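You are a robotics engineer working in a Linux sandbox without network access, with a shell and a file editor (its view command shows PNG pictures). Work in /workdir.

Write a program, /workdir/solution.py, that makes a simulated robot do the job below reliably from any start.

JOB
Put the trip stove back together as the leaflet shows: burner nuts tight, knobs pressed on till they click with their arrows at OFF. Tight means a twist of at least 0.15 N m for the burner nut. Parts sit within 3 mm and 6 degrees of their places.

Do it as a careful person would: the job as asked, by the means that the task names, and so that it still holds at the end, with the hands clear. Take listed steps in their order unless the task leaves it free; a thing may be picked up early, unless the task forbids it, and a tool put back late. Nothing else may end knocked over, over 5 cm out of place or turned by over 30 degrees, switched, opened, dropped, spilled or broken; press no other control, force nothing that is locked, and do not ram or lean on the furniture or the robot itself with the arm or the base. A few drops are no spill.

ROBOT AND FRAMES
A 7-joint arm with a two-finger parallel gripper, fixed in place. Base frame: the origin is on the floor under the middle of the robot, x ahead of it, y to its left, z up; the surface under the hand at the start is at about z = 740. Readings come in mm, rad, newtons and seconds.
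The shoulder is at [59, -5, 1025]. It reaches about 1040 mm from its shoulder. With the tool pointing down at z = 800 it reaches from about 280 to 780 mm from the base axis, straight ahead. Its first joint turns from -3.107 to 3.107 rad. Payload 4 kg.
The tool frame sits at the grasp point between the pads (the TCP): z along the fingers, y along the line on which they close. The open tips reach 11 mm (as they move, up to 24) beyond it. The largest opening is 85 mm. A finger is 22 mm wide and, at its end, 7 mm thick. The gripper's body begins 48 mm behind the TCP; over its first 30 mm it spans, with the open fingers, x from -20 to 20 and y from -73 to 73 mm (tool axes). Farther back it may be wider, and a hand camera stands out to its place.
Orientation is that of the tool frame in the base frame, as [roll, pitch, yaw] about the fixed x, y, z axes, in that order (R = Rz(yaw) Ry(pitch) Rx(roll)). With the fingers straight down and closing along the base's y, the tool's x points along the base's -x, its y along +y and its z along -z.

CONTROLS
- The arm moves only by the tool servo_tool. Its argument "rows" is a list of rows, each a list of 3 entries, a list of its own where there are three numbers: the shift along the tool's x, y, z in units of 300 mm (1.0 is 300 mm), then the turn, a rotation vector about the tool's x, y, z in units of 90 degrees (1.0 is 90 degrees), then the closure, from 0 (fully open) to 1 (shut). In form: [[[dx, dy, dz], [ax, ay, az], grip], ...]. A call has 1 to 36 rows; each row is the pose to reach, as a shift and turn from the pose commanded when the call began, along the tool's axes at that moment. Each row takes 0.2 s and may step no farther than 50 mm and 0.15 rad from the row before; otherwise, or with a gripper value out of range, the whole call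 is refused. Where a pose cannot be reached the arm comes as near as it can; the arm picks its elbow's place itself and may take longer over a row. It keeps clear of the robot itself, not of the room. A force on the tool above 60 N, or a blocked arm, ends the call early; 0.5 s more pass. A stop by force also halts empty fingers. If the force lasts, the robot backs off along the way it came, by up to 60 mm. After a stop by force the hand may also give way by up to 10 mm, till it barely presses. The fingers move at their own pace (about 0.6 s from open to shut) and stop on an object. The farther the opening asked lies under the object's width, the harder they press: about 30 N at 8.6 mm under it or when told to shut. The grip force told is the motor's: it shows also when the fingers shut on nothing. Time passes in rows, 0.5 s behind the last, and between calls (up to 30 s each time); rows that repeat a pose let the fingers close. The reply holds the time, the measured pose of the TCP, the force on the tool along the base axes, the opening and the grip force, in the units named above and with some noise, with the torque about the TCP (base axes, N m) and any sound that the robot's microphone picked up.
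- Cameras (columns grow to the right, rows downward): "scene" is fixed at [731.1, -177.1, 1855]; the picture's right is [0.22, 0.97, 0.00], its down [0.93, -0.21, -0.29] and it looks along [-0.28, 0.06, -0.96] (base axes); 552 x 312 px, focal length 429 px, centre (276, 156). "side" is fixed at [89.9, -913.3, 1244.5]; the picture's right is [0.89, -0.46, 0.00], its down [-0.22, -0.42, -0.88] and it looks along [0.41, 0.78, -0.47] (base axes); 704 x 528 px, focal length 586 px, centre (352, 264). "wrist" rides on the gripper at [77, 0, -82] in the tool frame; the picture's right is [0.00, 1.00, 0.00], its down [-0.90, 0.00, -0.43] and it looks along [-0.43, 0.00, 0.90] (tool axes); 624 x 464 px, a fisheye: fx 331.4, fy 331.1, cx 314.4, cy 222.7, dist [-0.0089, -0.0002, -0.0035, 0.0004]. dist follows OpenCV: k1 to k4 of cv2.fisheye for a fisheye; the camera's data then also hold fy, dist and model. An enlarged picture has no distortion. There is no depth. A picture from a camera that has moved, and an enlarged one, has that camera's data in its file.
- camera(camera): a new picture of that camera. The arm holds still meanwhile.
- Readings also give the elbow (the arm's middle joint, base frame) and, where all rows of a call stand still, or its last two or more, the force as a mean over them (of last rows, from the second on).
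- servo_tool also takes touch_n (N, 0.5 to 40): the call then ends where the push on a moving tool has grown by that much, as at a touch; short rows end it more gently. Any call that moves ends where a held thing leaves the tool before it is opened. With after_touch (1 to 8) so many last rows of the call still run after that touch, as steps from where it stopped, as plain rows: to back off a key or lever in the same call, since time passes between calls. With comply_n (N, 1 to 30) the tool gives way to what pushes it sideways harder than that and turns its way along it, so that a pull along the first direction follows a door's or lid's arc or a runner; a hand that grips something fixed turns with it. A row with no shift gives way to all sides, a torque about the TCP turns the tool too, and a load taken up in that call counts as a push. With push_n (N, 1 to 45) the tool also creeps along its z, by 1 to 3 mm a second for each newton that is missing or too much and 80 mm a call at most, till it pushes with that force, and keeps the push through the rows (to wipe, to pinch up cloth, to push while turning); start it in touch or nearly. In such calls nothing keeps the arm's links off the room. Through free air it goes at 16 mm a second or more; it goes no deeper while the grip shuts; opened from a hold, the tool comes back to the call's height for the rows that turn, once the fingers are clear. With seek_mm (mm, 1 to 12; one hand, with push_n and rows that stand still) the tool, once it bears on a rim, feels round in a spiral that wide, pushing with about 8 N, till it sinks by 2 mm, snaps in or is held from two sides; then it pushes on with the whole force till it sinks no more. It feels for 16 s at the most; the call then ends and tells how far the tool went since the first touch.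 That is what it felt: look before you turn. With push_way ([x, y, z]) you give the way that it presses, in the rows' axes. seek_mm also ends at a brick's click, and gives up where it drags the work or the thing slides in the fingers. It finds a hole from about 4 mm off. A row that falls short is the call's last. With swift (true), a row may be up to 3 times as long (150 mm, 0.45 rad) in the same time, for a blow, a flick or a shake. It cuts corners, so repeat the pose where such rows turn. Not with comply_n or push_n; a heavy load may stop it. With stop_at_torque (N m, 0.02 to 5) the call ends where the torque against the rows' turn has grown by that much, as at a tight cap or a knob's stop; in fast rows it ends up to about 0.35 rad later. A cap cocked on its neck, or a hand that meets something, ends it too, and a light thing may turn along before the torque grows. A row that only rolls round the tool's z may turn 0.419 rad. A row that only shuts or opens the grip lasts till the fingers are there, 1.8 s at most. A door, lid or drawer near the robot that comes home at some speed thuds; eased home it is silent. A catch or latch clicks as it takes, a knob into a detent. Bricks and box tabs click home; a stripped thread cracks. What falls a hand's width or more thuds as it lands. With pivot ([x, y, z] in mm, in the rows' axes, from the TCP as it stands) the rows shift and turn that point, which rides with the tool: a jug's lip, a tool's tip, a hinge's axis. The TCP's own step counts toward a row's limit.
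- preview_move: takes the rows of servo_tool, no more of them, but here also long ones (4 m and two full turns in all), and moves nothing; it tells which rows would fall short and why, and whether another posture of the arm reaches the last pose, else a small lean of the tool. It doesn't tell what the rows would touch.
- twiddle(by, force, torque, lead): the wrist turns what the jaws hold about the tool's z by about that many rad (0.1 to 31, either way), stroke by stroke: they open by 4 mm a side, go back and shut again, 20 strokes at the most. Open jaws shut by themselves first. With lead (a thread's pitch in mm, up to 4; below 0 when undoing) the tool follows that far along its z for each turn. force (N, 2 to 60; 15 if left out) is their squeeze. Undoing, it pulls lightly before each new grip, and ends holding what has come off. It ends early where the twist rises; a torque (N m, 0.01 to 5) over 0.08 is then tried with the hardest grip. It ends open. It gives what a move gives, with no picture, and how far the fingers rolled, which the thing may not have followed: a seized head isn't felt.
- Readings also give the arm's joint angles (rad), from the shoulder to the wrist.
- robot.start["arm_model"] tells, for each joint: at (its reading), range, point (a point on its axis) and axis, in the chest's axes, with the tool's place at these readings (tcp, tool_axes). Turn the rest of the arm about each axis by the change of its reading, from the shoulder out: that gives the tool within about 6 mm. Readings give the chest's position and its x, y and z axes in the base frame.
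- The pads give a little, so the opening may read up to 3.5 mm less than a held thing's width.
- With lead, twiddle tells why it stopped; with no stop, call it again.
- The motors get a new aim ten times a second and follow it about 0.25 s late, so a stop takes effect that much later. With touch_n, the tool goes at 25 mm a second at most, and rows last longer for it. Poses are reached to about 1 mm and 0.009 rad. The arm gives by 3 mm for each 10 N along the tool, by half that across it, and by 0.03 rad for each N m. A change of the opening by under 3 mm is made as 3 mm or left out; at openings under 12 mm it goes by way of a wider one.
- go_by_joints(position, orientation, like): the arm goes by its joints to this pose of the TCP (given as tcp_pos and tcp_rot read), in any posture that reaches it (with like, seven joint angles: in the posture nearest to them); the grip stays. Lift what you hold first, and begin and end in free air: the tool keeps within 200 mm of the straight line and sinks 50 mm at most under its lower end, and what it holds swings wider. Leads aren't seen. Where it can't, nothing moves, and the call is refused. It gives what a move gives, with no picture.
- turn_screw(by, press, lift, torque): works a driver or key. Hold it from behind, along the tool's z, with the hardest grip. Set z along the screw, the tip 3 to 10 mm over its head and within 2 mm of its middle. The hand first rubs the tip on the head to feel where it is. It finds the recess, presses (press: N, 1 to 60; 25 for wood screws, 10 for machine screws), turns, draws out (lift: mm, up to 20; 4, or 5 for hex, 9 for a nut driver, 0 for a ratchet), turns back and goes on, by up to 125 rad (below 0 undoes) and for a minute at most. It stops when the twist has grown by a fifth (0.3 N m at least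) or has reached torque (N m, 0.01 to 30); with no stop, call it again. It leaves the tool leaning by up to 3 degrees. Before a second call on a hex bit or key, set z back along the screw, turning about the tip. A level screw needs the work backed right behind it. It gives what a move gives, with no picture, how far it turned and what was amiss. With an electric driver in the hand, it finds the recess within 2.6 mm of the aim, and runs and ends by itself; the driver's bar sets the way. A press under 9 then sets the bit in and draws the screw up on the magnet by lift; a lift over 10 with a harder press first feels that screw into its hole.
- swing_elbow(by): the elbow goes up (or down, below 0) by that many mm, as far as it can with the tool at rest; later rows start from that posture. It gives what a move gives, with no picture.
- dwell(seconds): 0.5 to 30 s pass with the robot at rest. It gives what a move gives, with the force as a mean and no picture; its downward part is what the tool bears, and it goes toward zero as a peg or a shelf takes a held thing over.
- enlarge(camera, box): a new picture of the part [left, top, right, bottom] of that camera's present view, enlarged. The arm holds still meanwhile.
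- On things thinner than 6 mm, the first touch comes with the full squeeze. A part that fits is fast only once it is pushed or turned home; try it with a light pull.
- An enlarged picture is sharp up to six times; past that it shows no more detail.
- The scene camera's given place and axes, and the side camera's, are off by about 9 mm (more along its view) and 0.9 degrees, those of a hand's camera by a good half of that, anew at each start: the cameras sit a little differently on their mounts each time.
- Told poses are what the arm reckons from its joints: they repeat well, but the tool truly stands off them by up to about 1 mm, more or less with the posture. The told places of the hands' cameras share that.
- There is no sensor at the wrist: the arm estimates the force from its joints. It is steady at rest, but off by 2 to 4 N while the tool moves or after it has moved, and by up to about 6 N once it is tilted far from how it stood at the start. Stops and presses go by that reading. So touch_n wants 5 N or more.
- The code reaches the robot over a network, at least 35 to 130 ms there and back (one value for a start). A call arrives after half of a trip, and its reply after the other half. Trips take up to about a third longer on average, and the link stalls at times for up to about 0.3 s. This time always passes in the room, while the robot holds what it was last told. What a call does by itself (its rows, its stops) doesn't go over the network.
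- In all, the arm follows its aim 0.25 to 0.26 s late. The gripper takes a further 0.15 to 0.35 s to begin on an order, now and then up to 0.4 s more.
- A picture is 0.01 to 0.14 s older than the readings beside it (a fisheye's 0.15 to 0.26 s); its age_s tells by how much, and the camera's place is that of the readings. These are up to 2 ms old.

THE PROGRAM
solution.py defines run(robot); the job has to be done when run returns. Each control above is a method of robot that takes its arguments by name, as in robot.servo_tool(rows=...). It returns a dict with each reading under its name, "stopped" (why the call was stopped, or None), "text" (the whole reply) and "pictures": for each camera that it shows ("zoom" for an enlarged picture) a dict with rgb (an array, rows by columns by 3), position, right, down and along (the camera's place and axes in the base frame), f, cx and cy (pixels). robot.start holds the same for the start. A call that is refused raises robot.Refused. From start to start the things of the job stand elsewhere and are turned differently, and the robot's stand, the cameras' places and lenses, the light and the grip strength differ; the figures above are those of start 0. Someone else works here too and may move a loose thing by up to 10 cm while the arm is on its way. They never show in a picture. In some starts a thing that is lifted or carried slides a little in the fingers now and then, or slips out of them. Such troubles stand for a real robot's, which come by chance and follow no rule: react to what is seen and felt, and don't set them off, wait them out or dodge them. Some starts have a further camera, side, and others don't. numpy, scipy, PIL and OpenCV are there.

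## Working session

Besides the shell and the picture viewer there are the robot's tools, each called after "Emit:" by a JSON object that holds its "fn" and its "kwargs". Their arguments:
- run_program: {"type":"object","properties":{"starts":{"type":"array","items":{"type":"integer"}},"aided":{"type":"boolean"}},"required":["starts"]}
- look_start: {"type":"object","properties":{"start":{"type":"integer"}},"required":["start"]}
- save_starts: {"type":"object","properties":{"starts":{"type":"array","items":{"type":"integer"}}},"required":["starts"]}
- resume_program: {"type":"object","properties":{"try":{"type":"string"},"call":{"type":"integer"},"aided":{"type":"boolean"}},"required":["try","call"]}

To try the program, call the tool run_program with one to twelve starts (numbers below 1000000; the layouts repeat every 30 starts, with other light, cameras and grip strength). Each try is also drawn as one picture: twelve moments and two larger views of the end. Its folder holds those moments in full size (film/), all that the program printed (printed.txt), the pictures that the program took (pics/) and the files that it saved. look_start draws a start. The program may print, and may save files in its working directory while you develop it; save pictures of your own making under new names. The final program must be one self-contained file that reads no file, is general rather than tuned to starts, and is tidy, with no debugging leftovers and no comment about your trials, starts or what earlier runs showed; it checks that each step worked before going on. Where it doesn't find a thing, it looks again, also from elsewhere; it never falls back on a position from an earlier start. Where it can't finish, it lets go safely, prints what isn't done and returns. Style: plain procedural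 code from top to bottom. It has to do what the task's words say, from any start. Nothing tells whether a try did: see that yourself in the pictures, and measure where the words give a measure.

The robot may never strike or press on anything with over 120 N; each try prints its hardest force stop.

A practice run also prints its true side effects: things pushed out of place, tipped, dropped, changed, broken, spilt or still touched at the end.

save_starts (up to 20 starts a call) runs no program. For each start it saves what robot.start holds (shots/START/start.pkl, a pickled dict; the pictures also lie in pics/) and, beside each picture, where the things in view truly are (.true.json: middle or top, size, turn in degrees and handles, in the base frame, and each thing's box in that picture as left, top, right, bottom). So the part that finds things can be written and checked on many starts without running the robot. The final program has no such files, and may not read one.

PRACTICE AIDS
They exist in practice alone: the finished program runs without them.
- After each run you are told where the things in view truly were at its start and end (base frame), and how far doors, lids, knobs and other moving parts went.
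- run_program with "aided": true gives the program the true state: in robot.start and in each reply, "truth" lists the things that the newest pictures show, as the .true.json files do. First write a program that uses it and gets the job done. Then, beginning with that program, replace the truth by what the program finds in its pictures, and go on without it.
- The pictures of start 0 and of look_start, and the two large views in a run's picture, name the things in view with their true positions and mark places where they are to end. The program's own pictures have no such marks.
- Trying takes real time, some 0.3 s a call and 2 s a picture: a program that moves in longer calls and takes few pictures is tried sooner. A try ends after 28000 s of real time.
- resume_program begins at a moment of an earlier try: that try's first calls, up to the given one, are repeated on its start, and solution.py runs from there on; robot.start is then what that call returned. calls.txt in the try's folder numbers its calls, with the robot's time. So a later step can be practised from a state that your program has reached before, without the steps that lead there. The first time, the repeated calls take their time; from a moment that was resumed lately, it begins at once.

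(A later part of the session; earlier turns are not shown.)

```bash
cd /workdir && cut -c1-150 runs/018_start6/say.txt && echo ------- && cut -c1-150 runs/018_start1/say.txt
```

```text
[  27.2] stove [527.04 -57.08 795.28] -91.054766216553 [-6.06  0.7  -7.65] [ 0.48 -0.54  0.  ]
[  57.9] found {'drip pan': 2, 'brass ring': 2, 'copper ring': 2, 'burner plate': 2, 'burner nut': 2, 'knob': 2, 'grate bar': 4, 'windscreen': 4}
[  66.0] there drip pan [ 0.01  0.53 -0.51] 0.81
[  67.7] grasp drip pan short -0.3  lean -0.00 open 48
[  69.4] shut 31.2 40.5 [0.0, 0.6, 1.7]
[  74.2] in hand drip pan [-0.72  0.76 -0.  ] 0.54 [-1.03  0.37 -1.4 ] 1.3 0.79 
[  78.4] settled [-0.57 -0.8  64.9 ] [-0.  0.  0.]
[  82.9] insert drip pan (0, 0) gap -0.2 [-0.28 -0.19] [-0.2, 0.6, 3.1] 31.2 stopped in row 18: t
[  86.1] there drip pan [-1.21  0.17 -2.74] 0.91
[  96.0] there brass ring [ 0.64  0.09 -0.34] 0.94
[  97.5] grasp brass ring short -0.4  lean -0.00 open 69.5
[  99.4] shut 52.4 40.8 [-0.1, -1.1, 1.6]
[ 106.8] in hand brass ring [ 0.95 -0.02  0.  ] 0.96 [ 0.68  0.   -0.4 ] 0.0 0.97 
[ 108.7] settled [-0.25 -0.04 46.6 ] [ 0.   -0.06  0.  ]
[ 112.2] insert brass ring (0, 0) gap 0.0 [ 0.22 -0.24] [0.8, -1.1, 2.4] 52.4 stopped in row 13: t
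[ 115.4] there brass ring [-0.15 -0.29 -0.09] 0.98
[ 125.7] there copper ring [-0.13  0.05 -0.61] 0.96
[ 127.3] grasp copper ring short -0.0  lean -0.00 open 57.2
[ 129.2] shut 40.8 40.3 [0.3, 1.2, 2.0]
[ 136.2] in hand copper ring [ 0.68  0.1  -0.  ] 0.96 [ 0.22  0.12 -0.64] 0.0 0.95 
[ 138.1] settled [-0.25 -0.03 38.5 ] [0. 0. 0.]
[ 140.9] insert copper ring (0, 0) gap 0.0 [0.15 0.18] [-1.8, -0.2, 7.3] 40.8 
[ 144.4] there copper ring [-0.17  0.6   0.09] 0.92
[ 149.9] there burner plate [0.68 0.01 0.46] 0.87
[ 151.4] grasp burner plate short -0.3  lean -0.00 open 73.4
[ 153.1] shut 56.8 40.6 [-1.2, -0.3, 1.1]
[ 156.7] in hand burner plate [1.41 0.01 0.  ] 0.84 [ 1.57 -0.    0.29] -1.1 0.76 
[ 158.6] settled [-0.31  0.14 30.1 ] [ 0.   -0.06  0.  ]
[ 161.0] insert burner plate (0, 0) gap 0.0 [0.27 0.05] [-2.7, 0.3, 6.4] 56.8 
[ 164.6] there burner plate [-0.22  0.41 -0.14] 0.87
[ 170.7] there burner nut [-0.84  0.33 -0.26] 0.92
[ 172.4] grasp burner nut short 0.3  lean -0.00 open 39.5
[ 173.6] shut 23.6 40.4 [1.0, -1.7, 1.3]
[ 177.4] in hand burner nut [0.01 0.07 0.  ] 0.88 [-0.68  0.05 -0.81] 0.5 0.90 
[ 179.4] settled [ 0.33  0.28 24.4 ] [0. 0. 0.]
[ 181.4] insert burner nut (0, 0) gap 5.9 [-0.67  0.18] [0.7, -0.3, 1.3] 23.6 stopped in row 7: th
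[ 247.5] twiddle 14.0 0.2 [540.2, -152.0, 865.4] [3.138, 0.005, -1.452]  | fingers rolled: 13.998 | strokes: 6
[ 307.6] twiddle 14.0 0.2 [540.6, -152.5, 863.7] [3.129, 0.0, -2.88]  | fingers rolled: 13.998 | strokes: 6
[ 372.0] twiddle 13.004000000000001 0.2 [540.3, -152.7, 863.3] [3.131, 0.019, -1.901]  | fingers rolled: 9.809 | strokes: 6 | stopped: the twist at th
[ 382.7] twiddle 1.5 0.4 [540.5, -152.8, 863.2] [3.121, -0.009, 2.88]  | fingers rolled: 1.501 | strokes: 2
[ 390.2] there burner nut [-0.27 -0.11 -0.91] 0.94
[ 401.7] there knob [ 0.67 -0.15 -0.58] 0.89
[ 404.0] grasp knob short -0.2  lean -0.00 open 49.6
[ 405.4] shut 34.0 41.1 [0.1, -0.7, 1.4]
[ 411.4] in hand knob [ 0.5  -0.52 -0.  ] 0.82 [ 1.12 -0.53  0.56] -2.7 0.77 
[ 412.6] settled [-0.28 -0.01 40.9 ] [-0.18  0.06 -0.18]
[ 415.7] insert knob (0, 0) gap 1.5 [-0.38 -0.25] [0.9, 0.0, 2.2] 34.0 stopped in row 12: t
[ 421.5] arrow 1.5
[ 425.2] rib 10.0 [ 0.19 -0.19  0.28] [1.1, -0.1, 2.5]
[ 427.8] press 12 [ 0.59 -0.39 -0.02] [-1.5, 0.6, 12.3] []
[ 427.8] HEARD servo_tool : snap
[ 429.6] press 24 [ 0.49  0.01 -1.12] [-4.6, 3.3, 25.2] [': snap']
[ 433.1] arrow 0.1
[ 433.1] there knob [-0.19  0.05  0.12] 0.87
[ 439.9] grasp grate bar short -0.3  lean -0.00 open 26
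[ 441.3] shut 10.0 41.1 [0.0, -1.0, 1.9]
[ 456.6] end grate bar [ 0.73  0.03 -0.  ] 1.00
[ 456.6] stood gap 4.9 [-0.29  0.   64.82] [ 0.44  0.   63.82] 9.6
[ 460.4] end grate bar [0.04 0.7  0.  ] 1.00
[ 464.6] settled [-0.12 -0.16 19.6 ] [-0.07  0.06  0.06]
[ 466.7] insert grate bar (0, 0) gap 2.5 [0.74 0.12] [0.2, -0.5, 1.1] 10.0 stopped in row 6: th
[ 469.8] there grate bar [ 0.06 -0.13  0.  ] 0.97
[ 479.4] room [ -50.83  -84.34 -126.42] 0.0
[ 482.8] grasp windscreen short -0.3  lean -0.00 open 19.5
[ 484.2] shut 3.2 36.5 [2.5, -0.2, 0.9]
[ 494.4] end windscreen [-0.49 -0.56  0.  ] 1.00
[ 500.0] settled [ 0.3  -0.32 31.82] [ 0.   -0.11  0.3 ]
[ 502.4] insert windscreen (0, 0) gap -0.4 [ 0.33 -0.13] [-0.4, -0.9, 5.8] 3.2 
[ 506.0] there windscreen [-0.39 -0.81  0.  ] 0.77
[ 517.7] room [-34.25 -76.33] -5.995025351557672
[ 522.6] grasp windscreen short -0.5  lean -0.00 open 12.5
[ 524.0] shut 3.2 36.8 [2.3, -1.5, 1.9]
[ 533.0] end windscreen [0.62 0.79 0.  ] 0.95
[ 540.2] settled [ 0.37 -0.21 32.08] [ 0.11 -0.23 -0.05]
[ 542.6] insert windscreen (0, 0) gap 0.1 [ 0.48 -0.48] [-0.7, 0.3, 6.2] 3.2 
[ 546.2] there windscreen [0.88 1.18 0.  ] 0.93
[ 556.9] room [-42.64] 0.0
[ 560.2] grasp windscreen short 0.0  lean -0.00 open 12.5
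[ 561.4] shut 3.2 36.6 [2.5, 1.4, 0.9]
[ 578.3] end windscreen [1.28 1.06 0.  ] 1.00
[ 578.3] stood gap 5.1 [-0.73  0.   84.89] [ 0.54  0.   84.72] 2.8
[ 584.5] end windscreen [-0.01  1.38 -0.  ] 1.00
[ 592.5] settled [-0.   -1.09 31.7 ] [0.06 0.11 0.07]
[ 594.9] insert windscreen (0, 0) gap -0.1 [0.87 0.15] [-1.0, -0.1, 6.0] 2.8 
[ 598.4] there windscreen [0.15 0.65 0.  ] 0.87
[ 609.4] room [] 0
[ 612.8] grasp windscreen short -0.5  lean -0.00 open 19.5
[ 614.2] shut 3.2 36.8 [4.1, 0.3, 0.1]
[ 621.2] ASTRAY True None
[ 636.5] end windscreen [-0.9  -0.63 -0.  ] 1.00
[ 636.5] stood gap 5.0 [ 1.36  0.   85.49] [ 0.46  0.   84.42] 2.8
[ 641.0] end windscreen [-0.04 -0.73 -0.  ] 1.00
[ 645.9] settled [-0.11 -0.09 31.8 ] [-0.17 -0.06 -0.01]
[ 648.3] insert windscreen (0, 0) gap 0.2 [-0.09  0.16] [-1.1, 0.0, 5.1] 2.8 
[ 651.8] there windscreen [-0.74  4.35  0.  ] 0.89
-------
[  27.4] stove [502.22  -6.61 794.97] -93.33117480697169 [ 2.84  1.   -3.81] [-0.14  0.49 -0.48]
[  59.1] found {'drip pan': 2, 'brass ring': 2, 'copper ring': 2, 'burner plate': 2, 'burner nut': 2, 'knob': 2, 'grate bar': 4, 'windscreen': 4}
[  68.1] there drip pan [0. 0. 0.] 0.00
[  85.9] there drip pan [0.87 0.28 0.7 ] 0.81
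[  87.7] grasp drip pan short -0.0  lean -0.00 open 48
[  89.8] shut 31.8 27.6 [2.8, -0.9, 1.2]
[  94.7] in hand drip pan [-0.44  1.36  0.  ] 0.48 [-0.39  1.34 -1.17] 0.9 0.80 
[  97.7] settled [ 0.31 -0.34 65.2 ] [-0.11 -0.   -0.06]
[ 102.2] insert drip pan (0, 0) gap 0.2 [-0.11  0.1 ] [1.9, -1.6, 0.4] 31.8 stopped in row 18: t
[ 105.2] there drip pan [-0.62  0.79 -2.58] 0.99
[ 117.3] there brass ring [ 0.26  0.34 -0.02] 0.94
[ 118.9] grasp brass ring short 0.3  lean -0.00 open 69.5
[ 120.7] shut 54.0 26.7 [1.9, -1.0, 2.5]
[ 128.1] in hand brass ring [-0.12  0.32  0.  ] 0.88 [0.04 0.31 0.24] -0.0 0.90 
[ 132.6] settled [-0.6  -0.08 45.2 ] [-0.    0.17  0.  ]
[ 136.1] insert brass ring (0, 0) gap -0.2 [ 0.06 -0.05] [1.9, -2.6, -0.1] 54.0 stopped in row 13: t
[ 139.3] there brass ring [0.43 0.02 0.4 ] 0.98
[ 151.2] there copper ring [-0.04  0.18 -0.03] 0.94
[ 152.9] grasp copper ring short -0.2  lean -0.00 open 57.2
[ 154.6] shut 42.2 26.7 [2.7, 1.2, 1.1]
[ 161.8] in hand copper ring [ 0.48 -0.02  0.  ] 0.95 [ 0.09  0.01 -0.56] -0.1 0.94 
[ 166.4] settled [-0.26  0.23 37.7 ] [0.13 0.   0.  ]
[ 169.4] insert copper ring (0, 0) gap -0.0 [0.55 0.19] [2.2, -1.4, 2.9] 41.1 stopped in row 11: t
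[ 172.5] there copper ring [0.02 0.32 0.21] 0.91
[ 181.6] there burner plate [0.52 0.05 0.25] 0.93
[ 183.2] grasp burner plate short 0.1  lean 0.12 open 73.4
[ 185.1] shut 58.1 27.0 [1.4, -0.7, 0.8]
[ 188.7] in hand burner plate [0.45 0.42 0.  ] 0.77 [0.77 0.43 0.32] 0.1 0.84 
[ 193.2] settled [-0.58 -0.1  29.4 ] [-0.    0.11  0.  ]
[ 195.8] insert burner plate (0, 0) gap -0.3 [0.06 0.13] [4.7, -1.4, 2.2] 58.1 stopped in row 9: th
[ 198.9] there burner plate [ 0.15  0.22 -0.24] 0.89
[ 205.7] there burner nut [-0.4  -0.09 -0.58] 0.86
[ 207.5] grasp burner nut short 0.5  lean -0.00 open 39.5
[ 208.8] shut 24.1 26.7 [0.8, -0.1, 0.1]
[ 212.8] in hand burner nut [-0.04  0.58 -0.  ] 0.93 [-0.44  0.59 -0.46] 0.4 0.95 
[ 214.0] settled [ 0.19 -0.05 23.1 ] [-0.    0.11  0.  ]
[ 216.0] insert burner nut (0, 0) gap 5.7 [0.04 0.24] [2.0, -2.7, 0.8] 24.1 stopped in row 7: th
[ 279.5] twiddle 14.0 0.2 [511.7, -102.3, 864.3] [3.136, 0.007, -1.489]  | fingers rolled: 13.998 | strokes: 6
[ 340.9] twiddle 14.0 0.2 [511.8, -102.6, 863.1] [3.124, -0.007, -2.924]  | fingers rolled: 13.998 | strokes: 6
[ 407.0] twiddle 13.004000000000001 0.2 [511.8, -102.3, 862.7] [3.129, 0.013, -1.103]  | fingers rolled: 10.664 | strokes: 6 | stopped: the twist at t
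[ 416.9] twiddle 1.5 0.4 [511.9, -102.4, 862.7] [3.128, -0.014, -2.599]  | fingers rolled: 1.501 | strokes: 2
[ 423.1] there burner nut [ 0.05  0.4  -0.68] 0.90
[ 434.0] there knob [-0.74 -0.01 -0.54] 0.84
[ 436.4] grasp knob short -0.6  lean -0.00 open 49.6
[ 438.3] shut 33.7 26.7 [1.0, -0.5, -0.9]
[ 444.5] in hand knob [-1.01  0.28  0.  ] 0.57 [-0.7   0.44 -0.07] -2.6 0.78 
[ 446.6] settled [-0.24 -0.18 41.11] [ 0.29 -0.   -0.1 ]
[ 449.8] insert knob (0, 0) gap 2.2 [0.13 0.01] [1.2, -1.9, 1.9] 32.9 stopped in row 12: t
[ 455.1] arrow 9.2
[ 460.0] rib 10.0 [-0.26 -0.28 -0.  ] [4.3, -2.3, 1.6]
[ 462.9] press 12 [ 0.04 -0.28 -0.6 ] [0.8, 0.7, 12.5] []
[ 462.9] HEARD servo_tool : snap
[ 464.7] press 24 [-0.36  0.12 -1.5 ] [-2.0, 1.2, 22.6] [': snap']
[ 468.4] arrow -0.3
[ 468.4] there knob [0.37 0.59 0.27] 0.86
[ 477.0] grasp grate bar short -0.1  lean -0.00 open 26
[ 478.2] shut 10.0 27.1 [2.5, -2.2, 1.3]
[ 491.6] end grate bar [ 1.91 -0.41  0.  ] 1.00
[ 491.6] stood gap 4.7 [ 0.03  0.   64.83] [ 1.94  0.   64.84] 9.6
[ 495.4] end grate bar [-0.33 -0.03 -0.  ] 1.00
[ 501.5] settled [-0.07 -0.41 19.81] [ 0.11 -0.17 -0.15]
[ 503.4] insert grate bar (0, 0) gap 0.0 [0.2  0.28] [0.4, -3.8, 4.3] 10.0 
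[ 507.1] there grate bar [0.25 0.09 0.  ] 0.99
[ 515.5] room [-126.5   -84.82  -50.06] 0.0
[ 518.9] grasp windscreen short -0.8  lean -0.00 open 19.5
[ 520.1] shut 3.3 22.8 [5.1, -2.8, 1.2]
[ 530.4] end windscreen [-0.54 -0.78  0.  ] 1.00
[ 537.1] settled [ 0.15 -0.33 31.64] [ 0.17 -0.17 -0.2 ]
[ 539.5] insert windscreen (0, 0) gap 0.1 [ 0.56 -0.77] [1.3, -4.2, 5.8] 3.0 
[ 543.2] there windscreen [-0.06 -5.46  0.  ] 0.81
[ 552.6] room [-76.75 -35.07] -5.17792526649751
[ 557.5] grasp windscreen short -0.2  lean -0.00 open 12.5
[ 558.7] shut 3.0 22.9 [2.7, -3.8, 0.6]
[ 567.6] end windscreen [ 0.54  0.31 -0.  ] 1.00
[ 573.4] settled [ 0.33 -0.02 32.29] [-0.   -0.11 -0.22]
[ 575.9] insert windscreen (0, 0) gap -0.1 [0.33 0.06] [1.4, -1.7, 7.5] 3.0 
[ 579.5] there windscreen [0.55 0.73 0.  ] 0.95
[ 595.4] room [-35.63] -4.62101015582423
[ 600.2] grasp windscreen short -0.4  lean -0.00 open 12.5
[ 601.5] shut 3.0 22.9 [1.7, -3.7, 0.1]
[ 618.5] end windscreen [ 0.17 -0.73  0.  ] 1.00
[ 618.5] stood gap 5.0 [ 0.62  0.   84.56] [ 0.78  0.   84.54] 3.0
[ 624.6] end windscreen [ 0.14 -0.07  0.  ] 1.00
[ 632.9] settled [-0.54  0.54 31.6 ] [0.17 0.17 0.05]
[ 635.4] insert windscreen (0, 0) gap -0.3 [0.2  0.17] [1.6, -2.9, 7.6] 3.0 
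[ 639.0] there windscreen [-0.53 -3.16  0.  ] 0.82
[ 647.0] room [] 0
[ 650.5] grasp windscreen short -0.5  lean -0.00 open 19.5
[ 651.7] shut 3.3 22.0 [-1.0, -2.3, 0.6]
[ 659.1] end windscreen [1.27 0.99 0.  ] 1.00
[ 665.0] settled [-0.01 -0.   31.41] [0.   0.06 0.16]
[ 667.4] insert windscreen (0, 0) gap -0.1 [0.47 0.19] [0.1, -1.2, 10.3] 3.0 
[ 671.1] there windscreen [-0.04  0.36  0.  ] 0.97
```

```bash
cd /workdir && wc -l src/*.py && cat src/01_head.py src/02_arm.py
```

```text
   84 src/01_head.py
  125 src/02_arm.py
  205 src/03_see.py
  114 src/04_stove.py
  153 src/05_parts.py
  167 src/06_plan.py
  387 src/07_job.py
   40 src/dev.py
    9 src/t1.py
    6 src/t2.py
    4 src/t3.py
 1294 total
"""Puts the two-burner trip stove back together, step by step as its leaflet shows.

Lengths are in mm and angles in rad. A pose is a pair (position, 3x3 axes) in the base frame.
The stove's frame has its origin in the middle of the white top, x to the right and y to the back.
A part's frame has its origin in the middle of its foot and z up; its x runs along a bar or a
screen, and against the arrow of a knob.
"""
from types import SimpleNamespace

import cv2
import numpy as np
from scipy.optimize import least_squares
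from scipy.spatial.transform import Rotation

UP = np.array([0.0, 0.0, 1.0])
FLIP = np.diag([1.0, -1.0, -1.0])

# The robot.
FULL_OPENING = 85.2
WRIST_LENGTH = 309.5
WRIST_RANGE = (254.0, 725.0)
HEADING_RANGE = 2.55
HOME_JOINTS = [0.0, 0.3, 0.0, 1.6, 0.0, 1.2, 0.0]

# The stove.
TABLE_Z = 740.0
STOVE_HEIGHT = 55.0
POSTS = [(-95, 15), (95, 15)]
STUD_TIP = 49.0
STEMS = [(-95, -90), (95, -90)]
SOCKETS = [(x, y) for x in (-140, -50, 50, 140) for y in (-55, 85)]
BAR_PLACES = [(x, 15, np.pi / 2) for x in (-140, -50, 50, 140)]
SCREEN_PLACES = [(-200.5, 10.4, np.pi / 2), (-98, 112.4, 0), (98, 112.4, 0), (200.5, 10.4, np.pi / 2)]

# Points round the stove to look down on (x, y, z), from how far, and how far round them to search.
FIRST_SURVEY = [(345, 40, 60, 260, 170), (340, -140, 15, 260, 170), (20, -190, -55, 330, 290),
                (-380, -140, -55, 350, 290), (-400, 140, -55, 350, 290)]
SECOND_SURVEY = [(-290, 230, -55, 300, 260), (-500, 0, -55, 300, 260), (-220, -200, -55, 300, 260),
                 (150, -200, -55, 300, 260), (400, -80, 15, 300, 260), (380, 120, 60, 260, 220)]

# The parts. half: half length and half width; width: what the jaws read on it; tips: how high over
# its foot the fingertips hold it; seat: its foot over the stove's top; entry: how far over that it
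# meets its post, stem or socket; circles: radius and height of its rim, foot and hole; rack: its
# foot over the table.
PAN, BRASS, COPPER, PLATE, NUT = "drip pan", "brass ring", "copper ring", "burner plate", "burner nut"
KNOB, BAR, SCREEN = "knob", "grate bar", "windscreen"
KINDS = {
    PAN: dict(half=(52, 52), height=16, width=32, tips=6, seat=0, entry=49, circles=[(51.7, 10.3)]),
    BRASS: dict(half=(27, 27), height=8, width=53.5, tips=1.2, seat=16, entry=33, circles=[(26.4, 8), (26.3, 0)]),
    COPPER: dict(half=(21, 21), height=8, width=41.2, tips=1.2, seat=24, entry=25, circles=[(20.45, 8), (20.45, 0)]),
    PLATE: dict(half=(29, 29), height=8, width=57.4, tips=1.2, seat=32, entry=17, circles=[(28.6, 8), (28.3, 0), (4.9, 8)]),
    NUT: dict(half=(12, 12), height=10.5, width=23.5, tips=1.5, seat=40, entry=9, circles=[(11.5, 10.5), (11.2, 1.5), (3.4, 10.5)]),
    KNOB: dict(half=(17, 17), height=24.5, width=33.6, tips=1.5, seat=1.5, entry=12, circles=[(16.9, 11.5), (16.9, 0)]),
    BAR: dict(half=(78, 5), height=63, width=10, tips=41, seat=0, entry=12, rack=8, rounding=2),
    SCREEN: dict(half=(90, 3), height=108, width=3.5, tips=61, seat=0, entry=24, rack=8, rounding=3),
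}

# What the program knows at the moment: the last reading, the pose and grip last asked for, the
# camera's correction, the stove's pose, the loose parts in sight and the parts that are mounted.
S = SimpleNamespace()


class GiveUp(Exception):
    """A step that cannot be finished."""


def about_z(angle):
    return Rotation.from_rotvec(angle * UP).as_matrix()


def wrap(angle):
    return (angle + np.pi) % (2 * np.pi) - np.pi


def yaw_of(axes):
    return np.arctan2(axes[1, 0] - axes[0, 1], axes[0, 0] + axes[1, 1])


def on_stove(x, y, z=0.0):
    return S.stove[0] + S.stove[1] @ np.array([x, y, z], float)


def back_heading():
    return yaw_of(S.stove[1]) + np.pi / 2


# ---------------------------------------------------------------- the arm

def tool_pose():
    return np.array(S.now["tcp_pos"], float), Rotation.from_euler("xyz", S.now["tcp_rot"]).as_matrix()


def attitude(heading, lean=0.0):
    """Fingers down, the camera towards heading, the wrist leaning over the camera by lean."""
    return about_z(heading) @ Rotation.from_rotvec([0, lean, 0]).as_matrix() @ FLIP


def tip_length(opening):
    return np.interp(opening, [0, 17, 30.5, 42.5, 55, 68.5, 85.2], [23.6, 24, 23.4, 22.1, 19.6, 16.6, 10.7])


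def bearing(point):
    return np.arctan2(point[1] - S.shoulder[1], point[0] - S.shoulder[0])


def wrist_of(pose):
    return pose[0] - WRIST_LENGTH * pose[1][:, 2]


def reach_fault(pose):
    """How far, roughly in mm, a pose lies outside of what the arm reaches with ease."""
    wrist = wrist_of(pose)
    span = wrist - S.shoulder
    roll = abs(wrap(yaw_of(pose[1] @ FLIP) - bearing(wrist)))
    distance = np.linalg.norm(span)
    return max(0, WRIST_RANGE[0] - distance, distance - WRIST_RANGE[1], 170 - np.hypot(*span[:2]),
               200 * (roll - HEADING_RANGE))


def between(start, end, step=42.0):
    """Poses from start to end. The hand turns the way that its last joint has room for."""
    first, last = yaw_of(start[1] @ FLIP), yaw_of(end[1] @ FLIP)
    tilts = [Rotation.from_matrix(about_z(-h) @ pose[1] @ FLIP).as_rotvec() for h, pose in ((first, start), (last, end))]
    turn = wrap(last - first)
    if abs(turn) > 0.6:
        bearings = bearing(wrist_of(start)), bearing(wrist_of(end))
        roll = S.now["joint angles"][6] if start is S.aim else 0.0
        turn = bearings[1] + wrap(last - bearings[1]) - (bearings[0] + roll + wrap(first - bearings[0] - roll))
    angle = np.hypot(turn, np.linalg.norm(tilts[1] - tilts[0]))
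    count = int(max(1, np.ceil(np.linalg.norm(end[0] - start[0]) / step), np.ceil(angle / 0.135)))
    return [(start[0] + t * (end[0] - start[0]),
             about_z(first + t * turn) @ Rotation.from_rotvec(tilts[0] + t * (tilts[1] - tilts[0])).as_matrix() @ FLIP)
            for t in np.arange(1, count + 1) / count]


def follow(poses, **options):
    """Sends the poses as rows. True if the tool got to the last one."""
    for first in range(0, len(poses), 36):
        batch = poses[first:first + 36]
        origin, axes = S.aim
        rows = [[list((p - origin) @ axes / 300), list(Rotation.from_matrix(axes.T @ a).as_rotvec() / (np.pi / 2)),
                 S.closure] for p, a in batch]
        S.now = S.robot.servo_tool(rows=rows, **options)
        S.aim = tool_pose() if S.now["stopped"] else batch[-1]
        if S.now["stopped"]:
            return False
    return True


def pause():
    follow([S.aim] * 2)


def catch_up():
    """At rest in free air: takes over the tool's place if it is not where the aim was reckoned to be."""
    astray = np.linalg.norm(tool_pose()[0] - S.aim[0]) > 3
    if astray:
        S.aim = tool_pose()[0], S.aim[1]
    return astray


def move(position, axes=None, step=42.0, **options):
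    return follow(between(S.aim, (np.array(position, float), S.aim[1] if axes is None else axes), step), **options)


def rise(height, **options):
    return move(S.aim[0] + height * UP, **options)


def lower_to(height, touch):
    """Goes straight down till the TCP is at a height or something is touched. Gives how far over it it ends."""
    position, axes = S.aim
    if not move([*position[:2], height], step=4, touch_n=touch) and "line" in S.now["stopped"]:
        S.aim = np.array([*position[:2], tool_pose()[0][2]]), axes
    return tool_pose()[0][2] - height


def settle(position, axes, point=(0, 0, 0)):
    """Moves to a pose in free air and takes out what is left of the error at a point of the tool's frame."""
    arrived = move(position, axes)
    for _ in range(4):
        here = tool_pose()
        turn = Rotation.from_matrix(axes @ here[1].T).as_rotvec()
        mend = Rotation.from_rotvec(0.7 * turn * (abs(turn) > 0.007) * np.any(point)).as_matrix()
        error = position + axes @ point - here[0] - mend @ here[1] @ point
        if not arrived or np.hypot(*error[:2]) < 0.45 and abs(error[2]) < 1.5 and np.allclose(mend, np.eye(3)):
            break
        arrived = move(S.aim[0] + 0.7 * error, mend @ S.aim[1])
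    if arrived:
        S.aim = np.array(position, float), S.aim[1]


def jaws(opening):
    S.closure = float(np.clip(1 - opening / FULL_OPENING, 0, 1))
    follow([S.aim])


def go_home(heading):
    """Brings the arm into its elbow-up posture, high over the table."""
    rise(max(0.0, 1090 - S.aim[0][2]))
    position = about_z(heading) @ [370, 0, 1100] + S.shoulder * [1, 1, 0]
    axes = attitude(heading, -0.25)
    try:
        S.now = S.robot.go_by_joints(position=list(position), like=[heading] + HOME_JOINTS[1:],
                                     orientation=list(Rotation.from_matrix(axes).as_euler("xyz")))
        S.aim = tool_pose()
    except S.robot.Refused:
        move(position, axes)
    pause()
```

```bash
cd /workdir && cat src/03_see.py src/04_stove.py
```

```text
# ---------------------------------------------------------------- pictures

def told_camera(picture):
    axes = np.column_stack([picture["right"], picture["down"], picture["along"]])
    return np.array(picture["position"], float), Rotation.from_matrix(axes).as_matrix()


def corrected(camera, fix):
    return camera[0] + camera[1] @ fix[:3], camera[1] @ Rotation.from_rotvec(fix[3:]).as_matrix()


def camera_at(pose):
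    return pose[0] + pose[1] @ S.mount[0], pose[1] @ S.mount[1]


def project(view, points, camera=None):
    """Array columns and rows at which points appear in a view."""
    eye, axes = camera or corrected(view["camera"], S.fix)
    x, y, z = np.moveaxis((points - eye) @ axes, -1, 0)
    if "dist" in view:
        radius = np.maximum(np.hypot(x, y), 1e-9)
        angle = np.arctan2(radius, z)
        scale = angle * np.polyval([*view["dist"][::-1], 1], angle ** 2) / radius
    else:
        scale = 1 / np.maximum(z, 1e-3)
    return np.stack([view["cx"] + view["f"] * x * scale, view["cy"] + view.get("fy", view["f"]) * y * scale], -1) - 0.5


def look(at=None, radius=0.0):
    """A picture of the hand's camera: all of it, or enlarged round a point."""
    if at is None:
        view = dict(S.robot.camera(camera="wrist")["pictures"]["wrist"])
    else:
        camera = corrected(camera_at(tool_pose()), S.fix)
        size = np.array(S.lens["rgb"].shape[1::-1])
        half = np.clip(S.lens["f"] * radius / np.linalg.norm(at - camera[0]), 55, size[1] / 2 - 1)
        middle = np.clip(project(S.lens, at, camera), half, size - half)
        box = [int(v) for v in (*(middle - half), *(middle + half))]
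        view = dict(S.robot.enlarge(camera="wrist", box=box)["pictures"]["zoom"])
    view.update(camera=told_camera(view), tool=tool_pose(), opening=S.now["grip_width"],
                image=cv2.GaussianBlur(view["rgb"].astype(np.float32), (0, 0), 0.7 if at is None else 1.2))
    return view


def sample(view, pixels):
    pixels = pixels.astype(np.float32)
    return cv2.remap(view["image"], pixels[..., 0], pixels[..., 1], cv2.INTER_LINEAR, borderMode=cv2.BORDER_REPLICATE)


def behind_hand(view, points):
    position, axes = view["tool"]
    eye = (corrected(view["camera"], S.fix)[0] - position) @ axes
    sight = (points - position) @ axes - eye
    half, tip = view["opening"] / 2, tip_length(view["opening"])
    hidden = np.zeros(points.shape[:-1], bool)
    for x in (21, 16, 12, 8, 4, 0, -4, -8, -12):
        share = (x - eye[0]) / np.minimum(sight[..., 0], -1e-6)
        y, z = abs(eye[1] + share * sight[..., 1]), eye[2] + share * sight[..., 2]
        outer = np.interp(tip - z, [0, 18, 36, 60], [half + 10, half + 13, half + 24, 85])
        hidden |= (share < 1) & (z < (tip + 2 if x <= 12 else tip - 36)) & (y < outer) & ((y > half - 1.5) | (z < -42))
    return hidden


def behind_stove(eye, points):
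    origin, axes = S.stove
    eye, points = (eye - origin) @ axes, (points - origin) @ axes
    crossing = points + (eye - points) * (points[..., 2] / (points[..., 2] - eye[2]))[..., None]
    return (points[..., 2] < -8) & (abs(crossing[..., 0]) < 212) & (abs(crossing[..., 1]) < 127)


def in_sight(view, points):
    eye, axes = corrected(view["camera"], S.fix)
    pixels = project(view, points)
    sight = points - eye
    seen = (pixels > 3).all(-1) & (pixels < np.array(view["rgb"].shape[1::-1]) - 4).all(-1)
    seen &= (sight @ axes[:, 2] > 0.55 * np.linalg.norm(sight, axis=-1)) & ~behind_hand(view, points)
    return seen if S.stove is None else seen & ~behind_stove(eye, points)


def plan_view(view, middle, half, cell):
    """A view redrawn on a level square: its points, their colours and which of them are in sight."""
    steps = np.arange(-int(half / cell), int(half / cell) + 1) * cell
    points = middle + np.stack([*np.meshgrid(steps, steps), np.zeros((len(steps),) * 2)], -1)
    return points, sample(view, project(view, points)), in_sight(view, points)


# ---------------------------------------------------------------- outlines
# An outline is an array of rows: a point on an edge, the level outward normal there, and the sort of
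# edge: any, one at a foot (seen only on the side that faces the camera), or one that is white inside.
ANY, FOOT, WHITE = 0, 1, 2


def circle(radius, z, sort=ANY):
    angles = np.linspace(0, 2 * np.pi, int(np.clip(4 * radius, 20, 96)), endpoint=False)
    x, y = np.cos(angles), np.sin(angles)
    return np.column_stack([radius * x, radius * y, 0 * x + z, x, y, 0 * x, 0 * x + sort])


def polygon(corners, z, spacing, sort=ANY):
    """The corners go round anticlockwise."""
    rows = []
    for a, b in zip(np.array(corners, float), np.roll(corners, -1, 0)):
        length = np.linalg.norm(b - a)
        for share in np.linspace(0, 1, max(6, int(length / spacing)) + 4)[2:-2]:
            rows.append([*(a + share * (b - a)), z, (b[1] - a[1]) / length, (a[0] - b[0]) / length, 0, sort])
    return np.array(rows)


def rectangle(x, y, z, spacing, sort=ANY):
    return polygon([(-x, -y), (x, -y), (x, y), (-x, y)], z, spacing, sort)


STOVE_OUTLINE = rectangle(208, 123, -1.4, 6, WHITE)


def edge_field(channels, seen, weak, power):
    """Unit complex numbers that point across the edges, faded out where these are weaker than weak.

    With power 1 they point to the darker side; power 2 doubles the angle, so that the side does not count."""
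    slopes = -(cv2.Sobel(channels, cv2.CV_32F, 1, 0) + 1j * cv2.Sobel(channels, cv2.CV_32F, 0, 1)) / 8
    field = np.atleast_3d(slopes ** power).mean(-1)
    return field / (abs(field) + weak ** power) * cv2.erode(seen.astype(np.uint8), np.ones((3, 3)))


def votes(field, outline, yaw, cell, power):
    """For each cell, the share of the outline that lies on edges if its middle is put there."""
    points = (outline[:, :3] @ about_z(yaw).T)[:, :2] / cell
    size = int(abs(points).max()) + 2
    kernel = np.zeros((2 * size + 1,) * 2, np.complex64)
    columns, rows = np.rint(points + size).astype(int).T
    np.add.at(kernel, (rows, columns), ((outline[:, 3] + 1j * outline[:, 4]) * np.exp(1j * yaw)) ** power / len(outline))
    return sum(cv2.filter2D(part(field).astype(np.float32), -1, np.ascontiguousarray(part(kernel)),
                            borderType=cv2.BORDER_CONSTANT) for part in (np.real, np.imag))


def find_edges(view, outline, pose, reach):
    """Looks across an outline for the nearest clear edges, up to reach mm away.

    Gives the outline's points in sight, the pixels of their edges, the way across each in mm per pixel,
    and the contrast there."""
    points, normals = pose[0] + outline[:, :3] @ pose[1].T, outline[:, 3:6] @ pose[1].T
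    eye, axes = corrected(view["camera"], S.fix)
    distance = np.linalg.norm(eye - points, axis=1)
    seen = in_sight(view, points) & ((outline[:, 6] != FOOT) | (((eye - points) * normals).sum(1) > 0.05 * distance))
    if not seen.any():
        return outline[:0, :3], np.zeros((0, 2)), np.zeros((0, 2)), np.zeros(0)
    points, normals = points[seen], normals[seen]
    scale = view["f"] / (distance[seen] if "dist" in view else (points - eye) @ axes[:, 2])
    pixels = project(view, points)
    along = project(view, points + np.cross(pose[1][:, 2], normals) * 0.1) - pixels
    along /= np.linalg.norm(along, axis=1)[:, None]
    across = along[:, ::-1] * [-1, 1]
    count = int(2 * reach * scale.mean()) + 4
    steps = np.arange(-count, count + 1) * 0.5
    profile = sum(sample(view, (pixels + shift * along)[:, None] + steps[:, None] * across[:, None])
                  for shift in (-1.5, 0, 1.5)) / 3
    change = profile[:, :-2] - profile[:, 2:]
    slope = np.where(outline[seen, 6:] == WHITE, 1.7 * change[..., 2].clip(0), np.linalg.norm(change, axis=-1))
    peak = (slope[:, 1:-1] >= slope[:, 2:]) & (slope[:, 1:-1] >= slope[:, :-2])
    best = (slope[:, 1:-1] * peak * np.exp(-(steps[2:-2] / steps[-1]) ** 2)).argmax(1) + 1
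    index = np.arange(len(best))
    before, at, after = (slope[index, best + k] for k in (-1, 0, 1))
    offset = steps[best + 1] + 0.5 * np.clip(0.5 * (before - after) / np.minimum(before - 2 * at + after, -1e-6), -1, 1)
    contrast = at * peak[index, best - 1] / (profile[index, best + 1].mean(-1) + 30)
    return outline[seen, :3], pixels + offset[:, None] * across, across / scale[:, None], contrast


def misfit(view, edges, pose, camera=None):
    points, pixels, across, _ = edges
    return ((project(view, pose[0] + points @ pose[1].T, camera) - pixels) * across).sum(1)


def clear_edges(view, outline, pose, reach):
    edges = find_edges(view, outline, pose, reach)
    return [values[edges[3] > 0.04] for values in edges]


def shifted(pose, change):
    return pose[0] + pose[1] @ change[:3], pose[1] @ Rotation.from_rotvec(change[3:]).as_matrix()


def fit(view, outline, pose, slack, reaches):
    """Moves a pose till the outline lies on the view's edges. slack: how far it may well be off, in
    its own axes (three shifts, three turns); 0 holds a value fast."""
    slack, amounts = np.array(slack, float), np.zeros(6)
    camera = corrected(view["camera"], S.fix)
    for reach in reaches:
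        edges = clear_edges(view, outline, shifted(pose, amounts * slack), reach)
        if len(edges[0]) < 8:
            break
        amounts = least_squares(
            lambda v: np.r_[misfit(view, edges, shifted(pose, v * slack), camera), 0.3 * v],
            amounts, loss="cauchy", f_scale=max(0.2, reach / 3), max_nfev=20).x
    return shifted(pose, amounts * slack)


def support(view, outline, pose, tolerance=0.5):
    """The share of an outline that is in sight, and the share of that which lies on edges."""
    edges = find_edges(view, outline, pose, 1.5 * tolerance)
    if len(edges[0]) < 8:
        return 0.0, 0.0
    on_edge = (abs(misfit(view, edges, pose)) < tolerance) & (edges[3] > 0.04)
    return len(on_edge) / (len(outline) - (outline[:, 6] == FOOT).sum() / 2), on_edge.mean()


# ---------------------------------------------------------------- finding the stove

def spot_stove(view):
    """The pose of the white rectangle that faces the robot, or None."""
    middle = view["tool"][0] * [1, 1, 0] + (TABLE_Z + STOVE_HEIGHT) * UP
    points, colours, seen = plan_view(view, middle, 640, 4.0)
    field = edge_field(cv2.GaussianBlur(np.log(colours[..., 2] + 20), (0, 0), 1.6), seen, 0.04, 1)
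    whiteness = cv2.blur(colours[..., 2] / (colours[..., 0] + 10) * seen, (40, 40)) / (cv2.blur(seen * 1.0, (40, 40)) + 1e-3)
    best = (-1.0, None)
    for yaw in bearing(middle) - np.pi / 2 + np.arange(-1.3, 1.3, 0.04):
        score = votes(field, STOVE_OUTLINE, yaw, 4.0, 1) * whiteness
        cell = np.unravel_index(score.argmax(), score.shape)
        if score[cell] > best[0]:
            best = score[cell], (points[cell], about_z(yaw))
    pose = fit(view, STOVE_OUTLINE, best[1], (20, 20, 10, 0.02, 0.02, 0.05), (20, 12, 6, 3))
    share, good = support(view, STOVE_OUTLINE, pose, 2.0)
    return (pose[0], about_z(yaw_of(pose[1]))) if share > 0.45 and good > 0.7 else None


def calibrate():
    """Fits the stove's pose and the true place of the hand's camera to views of the white top."""
    views = []
    for x, y, z, turn, lean in ((0, -60, 280, 0, -0.23), (-115, 0, 135, 1.57, 0), (0, -20, 110, 0, 0.3),
                                (115, 0, 135, -1.57, 0), (0, 0, 110, 0, -0.42)):
        goal = on_stove(x, y, z), attitude(back_heading() + turn, lean)
        follow(between(S.aim, goal) + [goal] * 2)
        views.append(look())
    quality = solve_calibration(views)
    bare = np.array([[x, y, 0] for x in (-180, -20, 20, 180) for y in (-30, 0, 30, 55)])
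    S.white = np.median(sample(views[0], project(views[0], S.stove[0] + bare @ S.stove[1].T)[None])[0], axis=0)
    return views if quality > 0.7 else None


def solve_calibration(views):
    rough = S.stove
    slack = np.array([6, 6, 6, 0.01, 0.01, 0.01, 20, 20, 20, 0.05])

    def unpack(amounts):
        values = amounts * slack
        return values[:6], shifted(rough, np.r_[values[6:9], 0, 0, values[9]])

    def errors(amounts, found):
        fix, stove = unpack(amounts)
        return np.concatenate([misfit(view, edges, stove, corrected(view["camera"], fix))
                               for view, edges in zip(views, found)] + [0.3 * amounts])

    seen = [fit(view, STOVE_OUTLINE, rough, (10, 10, 10, 0.02, 0.02, 0.02), (16, 8, 3)) for view in views]
    amounts = np.zeros(10)
    for reach in (3.0, 2.0, 1.5):
        found = [clear_edges(view, STOVE_OUTLINE, pose, reach) for view, pose in zip(views, seen)]
        amounts = least_squares(errors, amounts, args=(found,), loss="soft_l1" if reach > 2 else "cauchy", f_scale=0.4).x
        S.fix, S.stove = unpack(amounts)
        seen = [S.stove] * len(views)
    return np.mean([support(view, STOVE_OUTLINE, S.stove, 1.0)[1] for view in views])


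def find_stove():
    """Finds the stove and calibrates the camera on it. Gives the views that were taken of it."""
    for heading in (0.25, -0.3, 0.8, -0.85, 1.35):
        S.stove, S.fix = None, np.zeros(6)
        go_home(heading)
        S.stove = spot_stove(look())
        views = None if S.stove is None else calibrate()
        if views:
            return views
    raise GiveUp("the stove was not found")


def stove_in_place():
    share, good = support(look(), STOVE_OUTLINE, S.stove, 1.8)
    return share < 0.15 or good > 0.4


def overview():
    return on_stove(0, -60, 280), attitude(back_heading(), -0.23)


def find_stove_again(held):
    """Looks at the stove from above. If it has moved, the parts on it have gone along."""
    travel(overview(), held)
    if stove_in_place():
        return
    old, S.stove = S.stove, None
    new = spot_stove(look())
    S.stove = old if new is None else (np.array([*new[0][:2], old[0][2]]), new[1])
    travel(overview(), held)
    S.stove = fit(look(), STOVE_OUTLINE, S.stove, (5, 5, 0, 0, 0, 0.02), (6, 3, 1.5))
    for part in S.mounted:
        position, axes = grip_of(old, part["pose"])
        part["pose"] = on_stove(*position), S.stove[1] @ axes


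def viewpoint(point, distance):
    """A reachable pose from which the camera looks down on a point as steeply as it can."""
    heading = bearing(point)
    poses = []
    for slant in (0, 0.12, -0.12, 0.25, -0.25, 0.37, 0.5, 0.62):
        axes = attitude(heading, -0.23 - slant)
        eye = point + about_z(heading) @ [-distance * np.sin(slant), 0, distance * np.cos(slant)]
        poses.append((eye - axes @ S.mount[0], axes))
    return min(poses, key=reach_fault)


def begin(robot):
    S.robot, S.now, S.lens = robot, robot.start, robot.start["pictures"]["wrist"]
    S.aim = tool_pose()
    S.closure = 0.0
    first, second = S.now["arm_model"]["point"][:2]
    S.shoulder = S.now["chest position"] + np.array([first[0], first[1], second[2]]) @ S.now["chest axes"]
    eye, axes = told_camera(S.lens)
    S.mount = (eye - S.aim[0]) @ S.aim[1], S.aim[1].T @ axes
    S.fix, S.stove, S.loose, S.mounted = np.zeros(6), None, [], []
```

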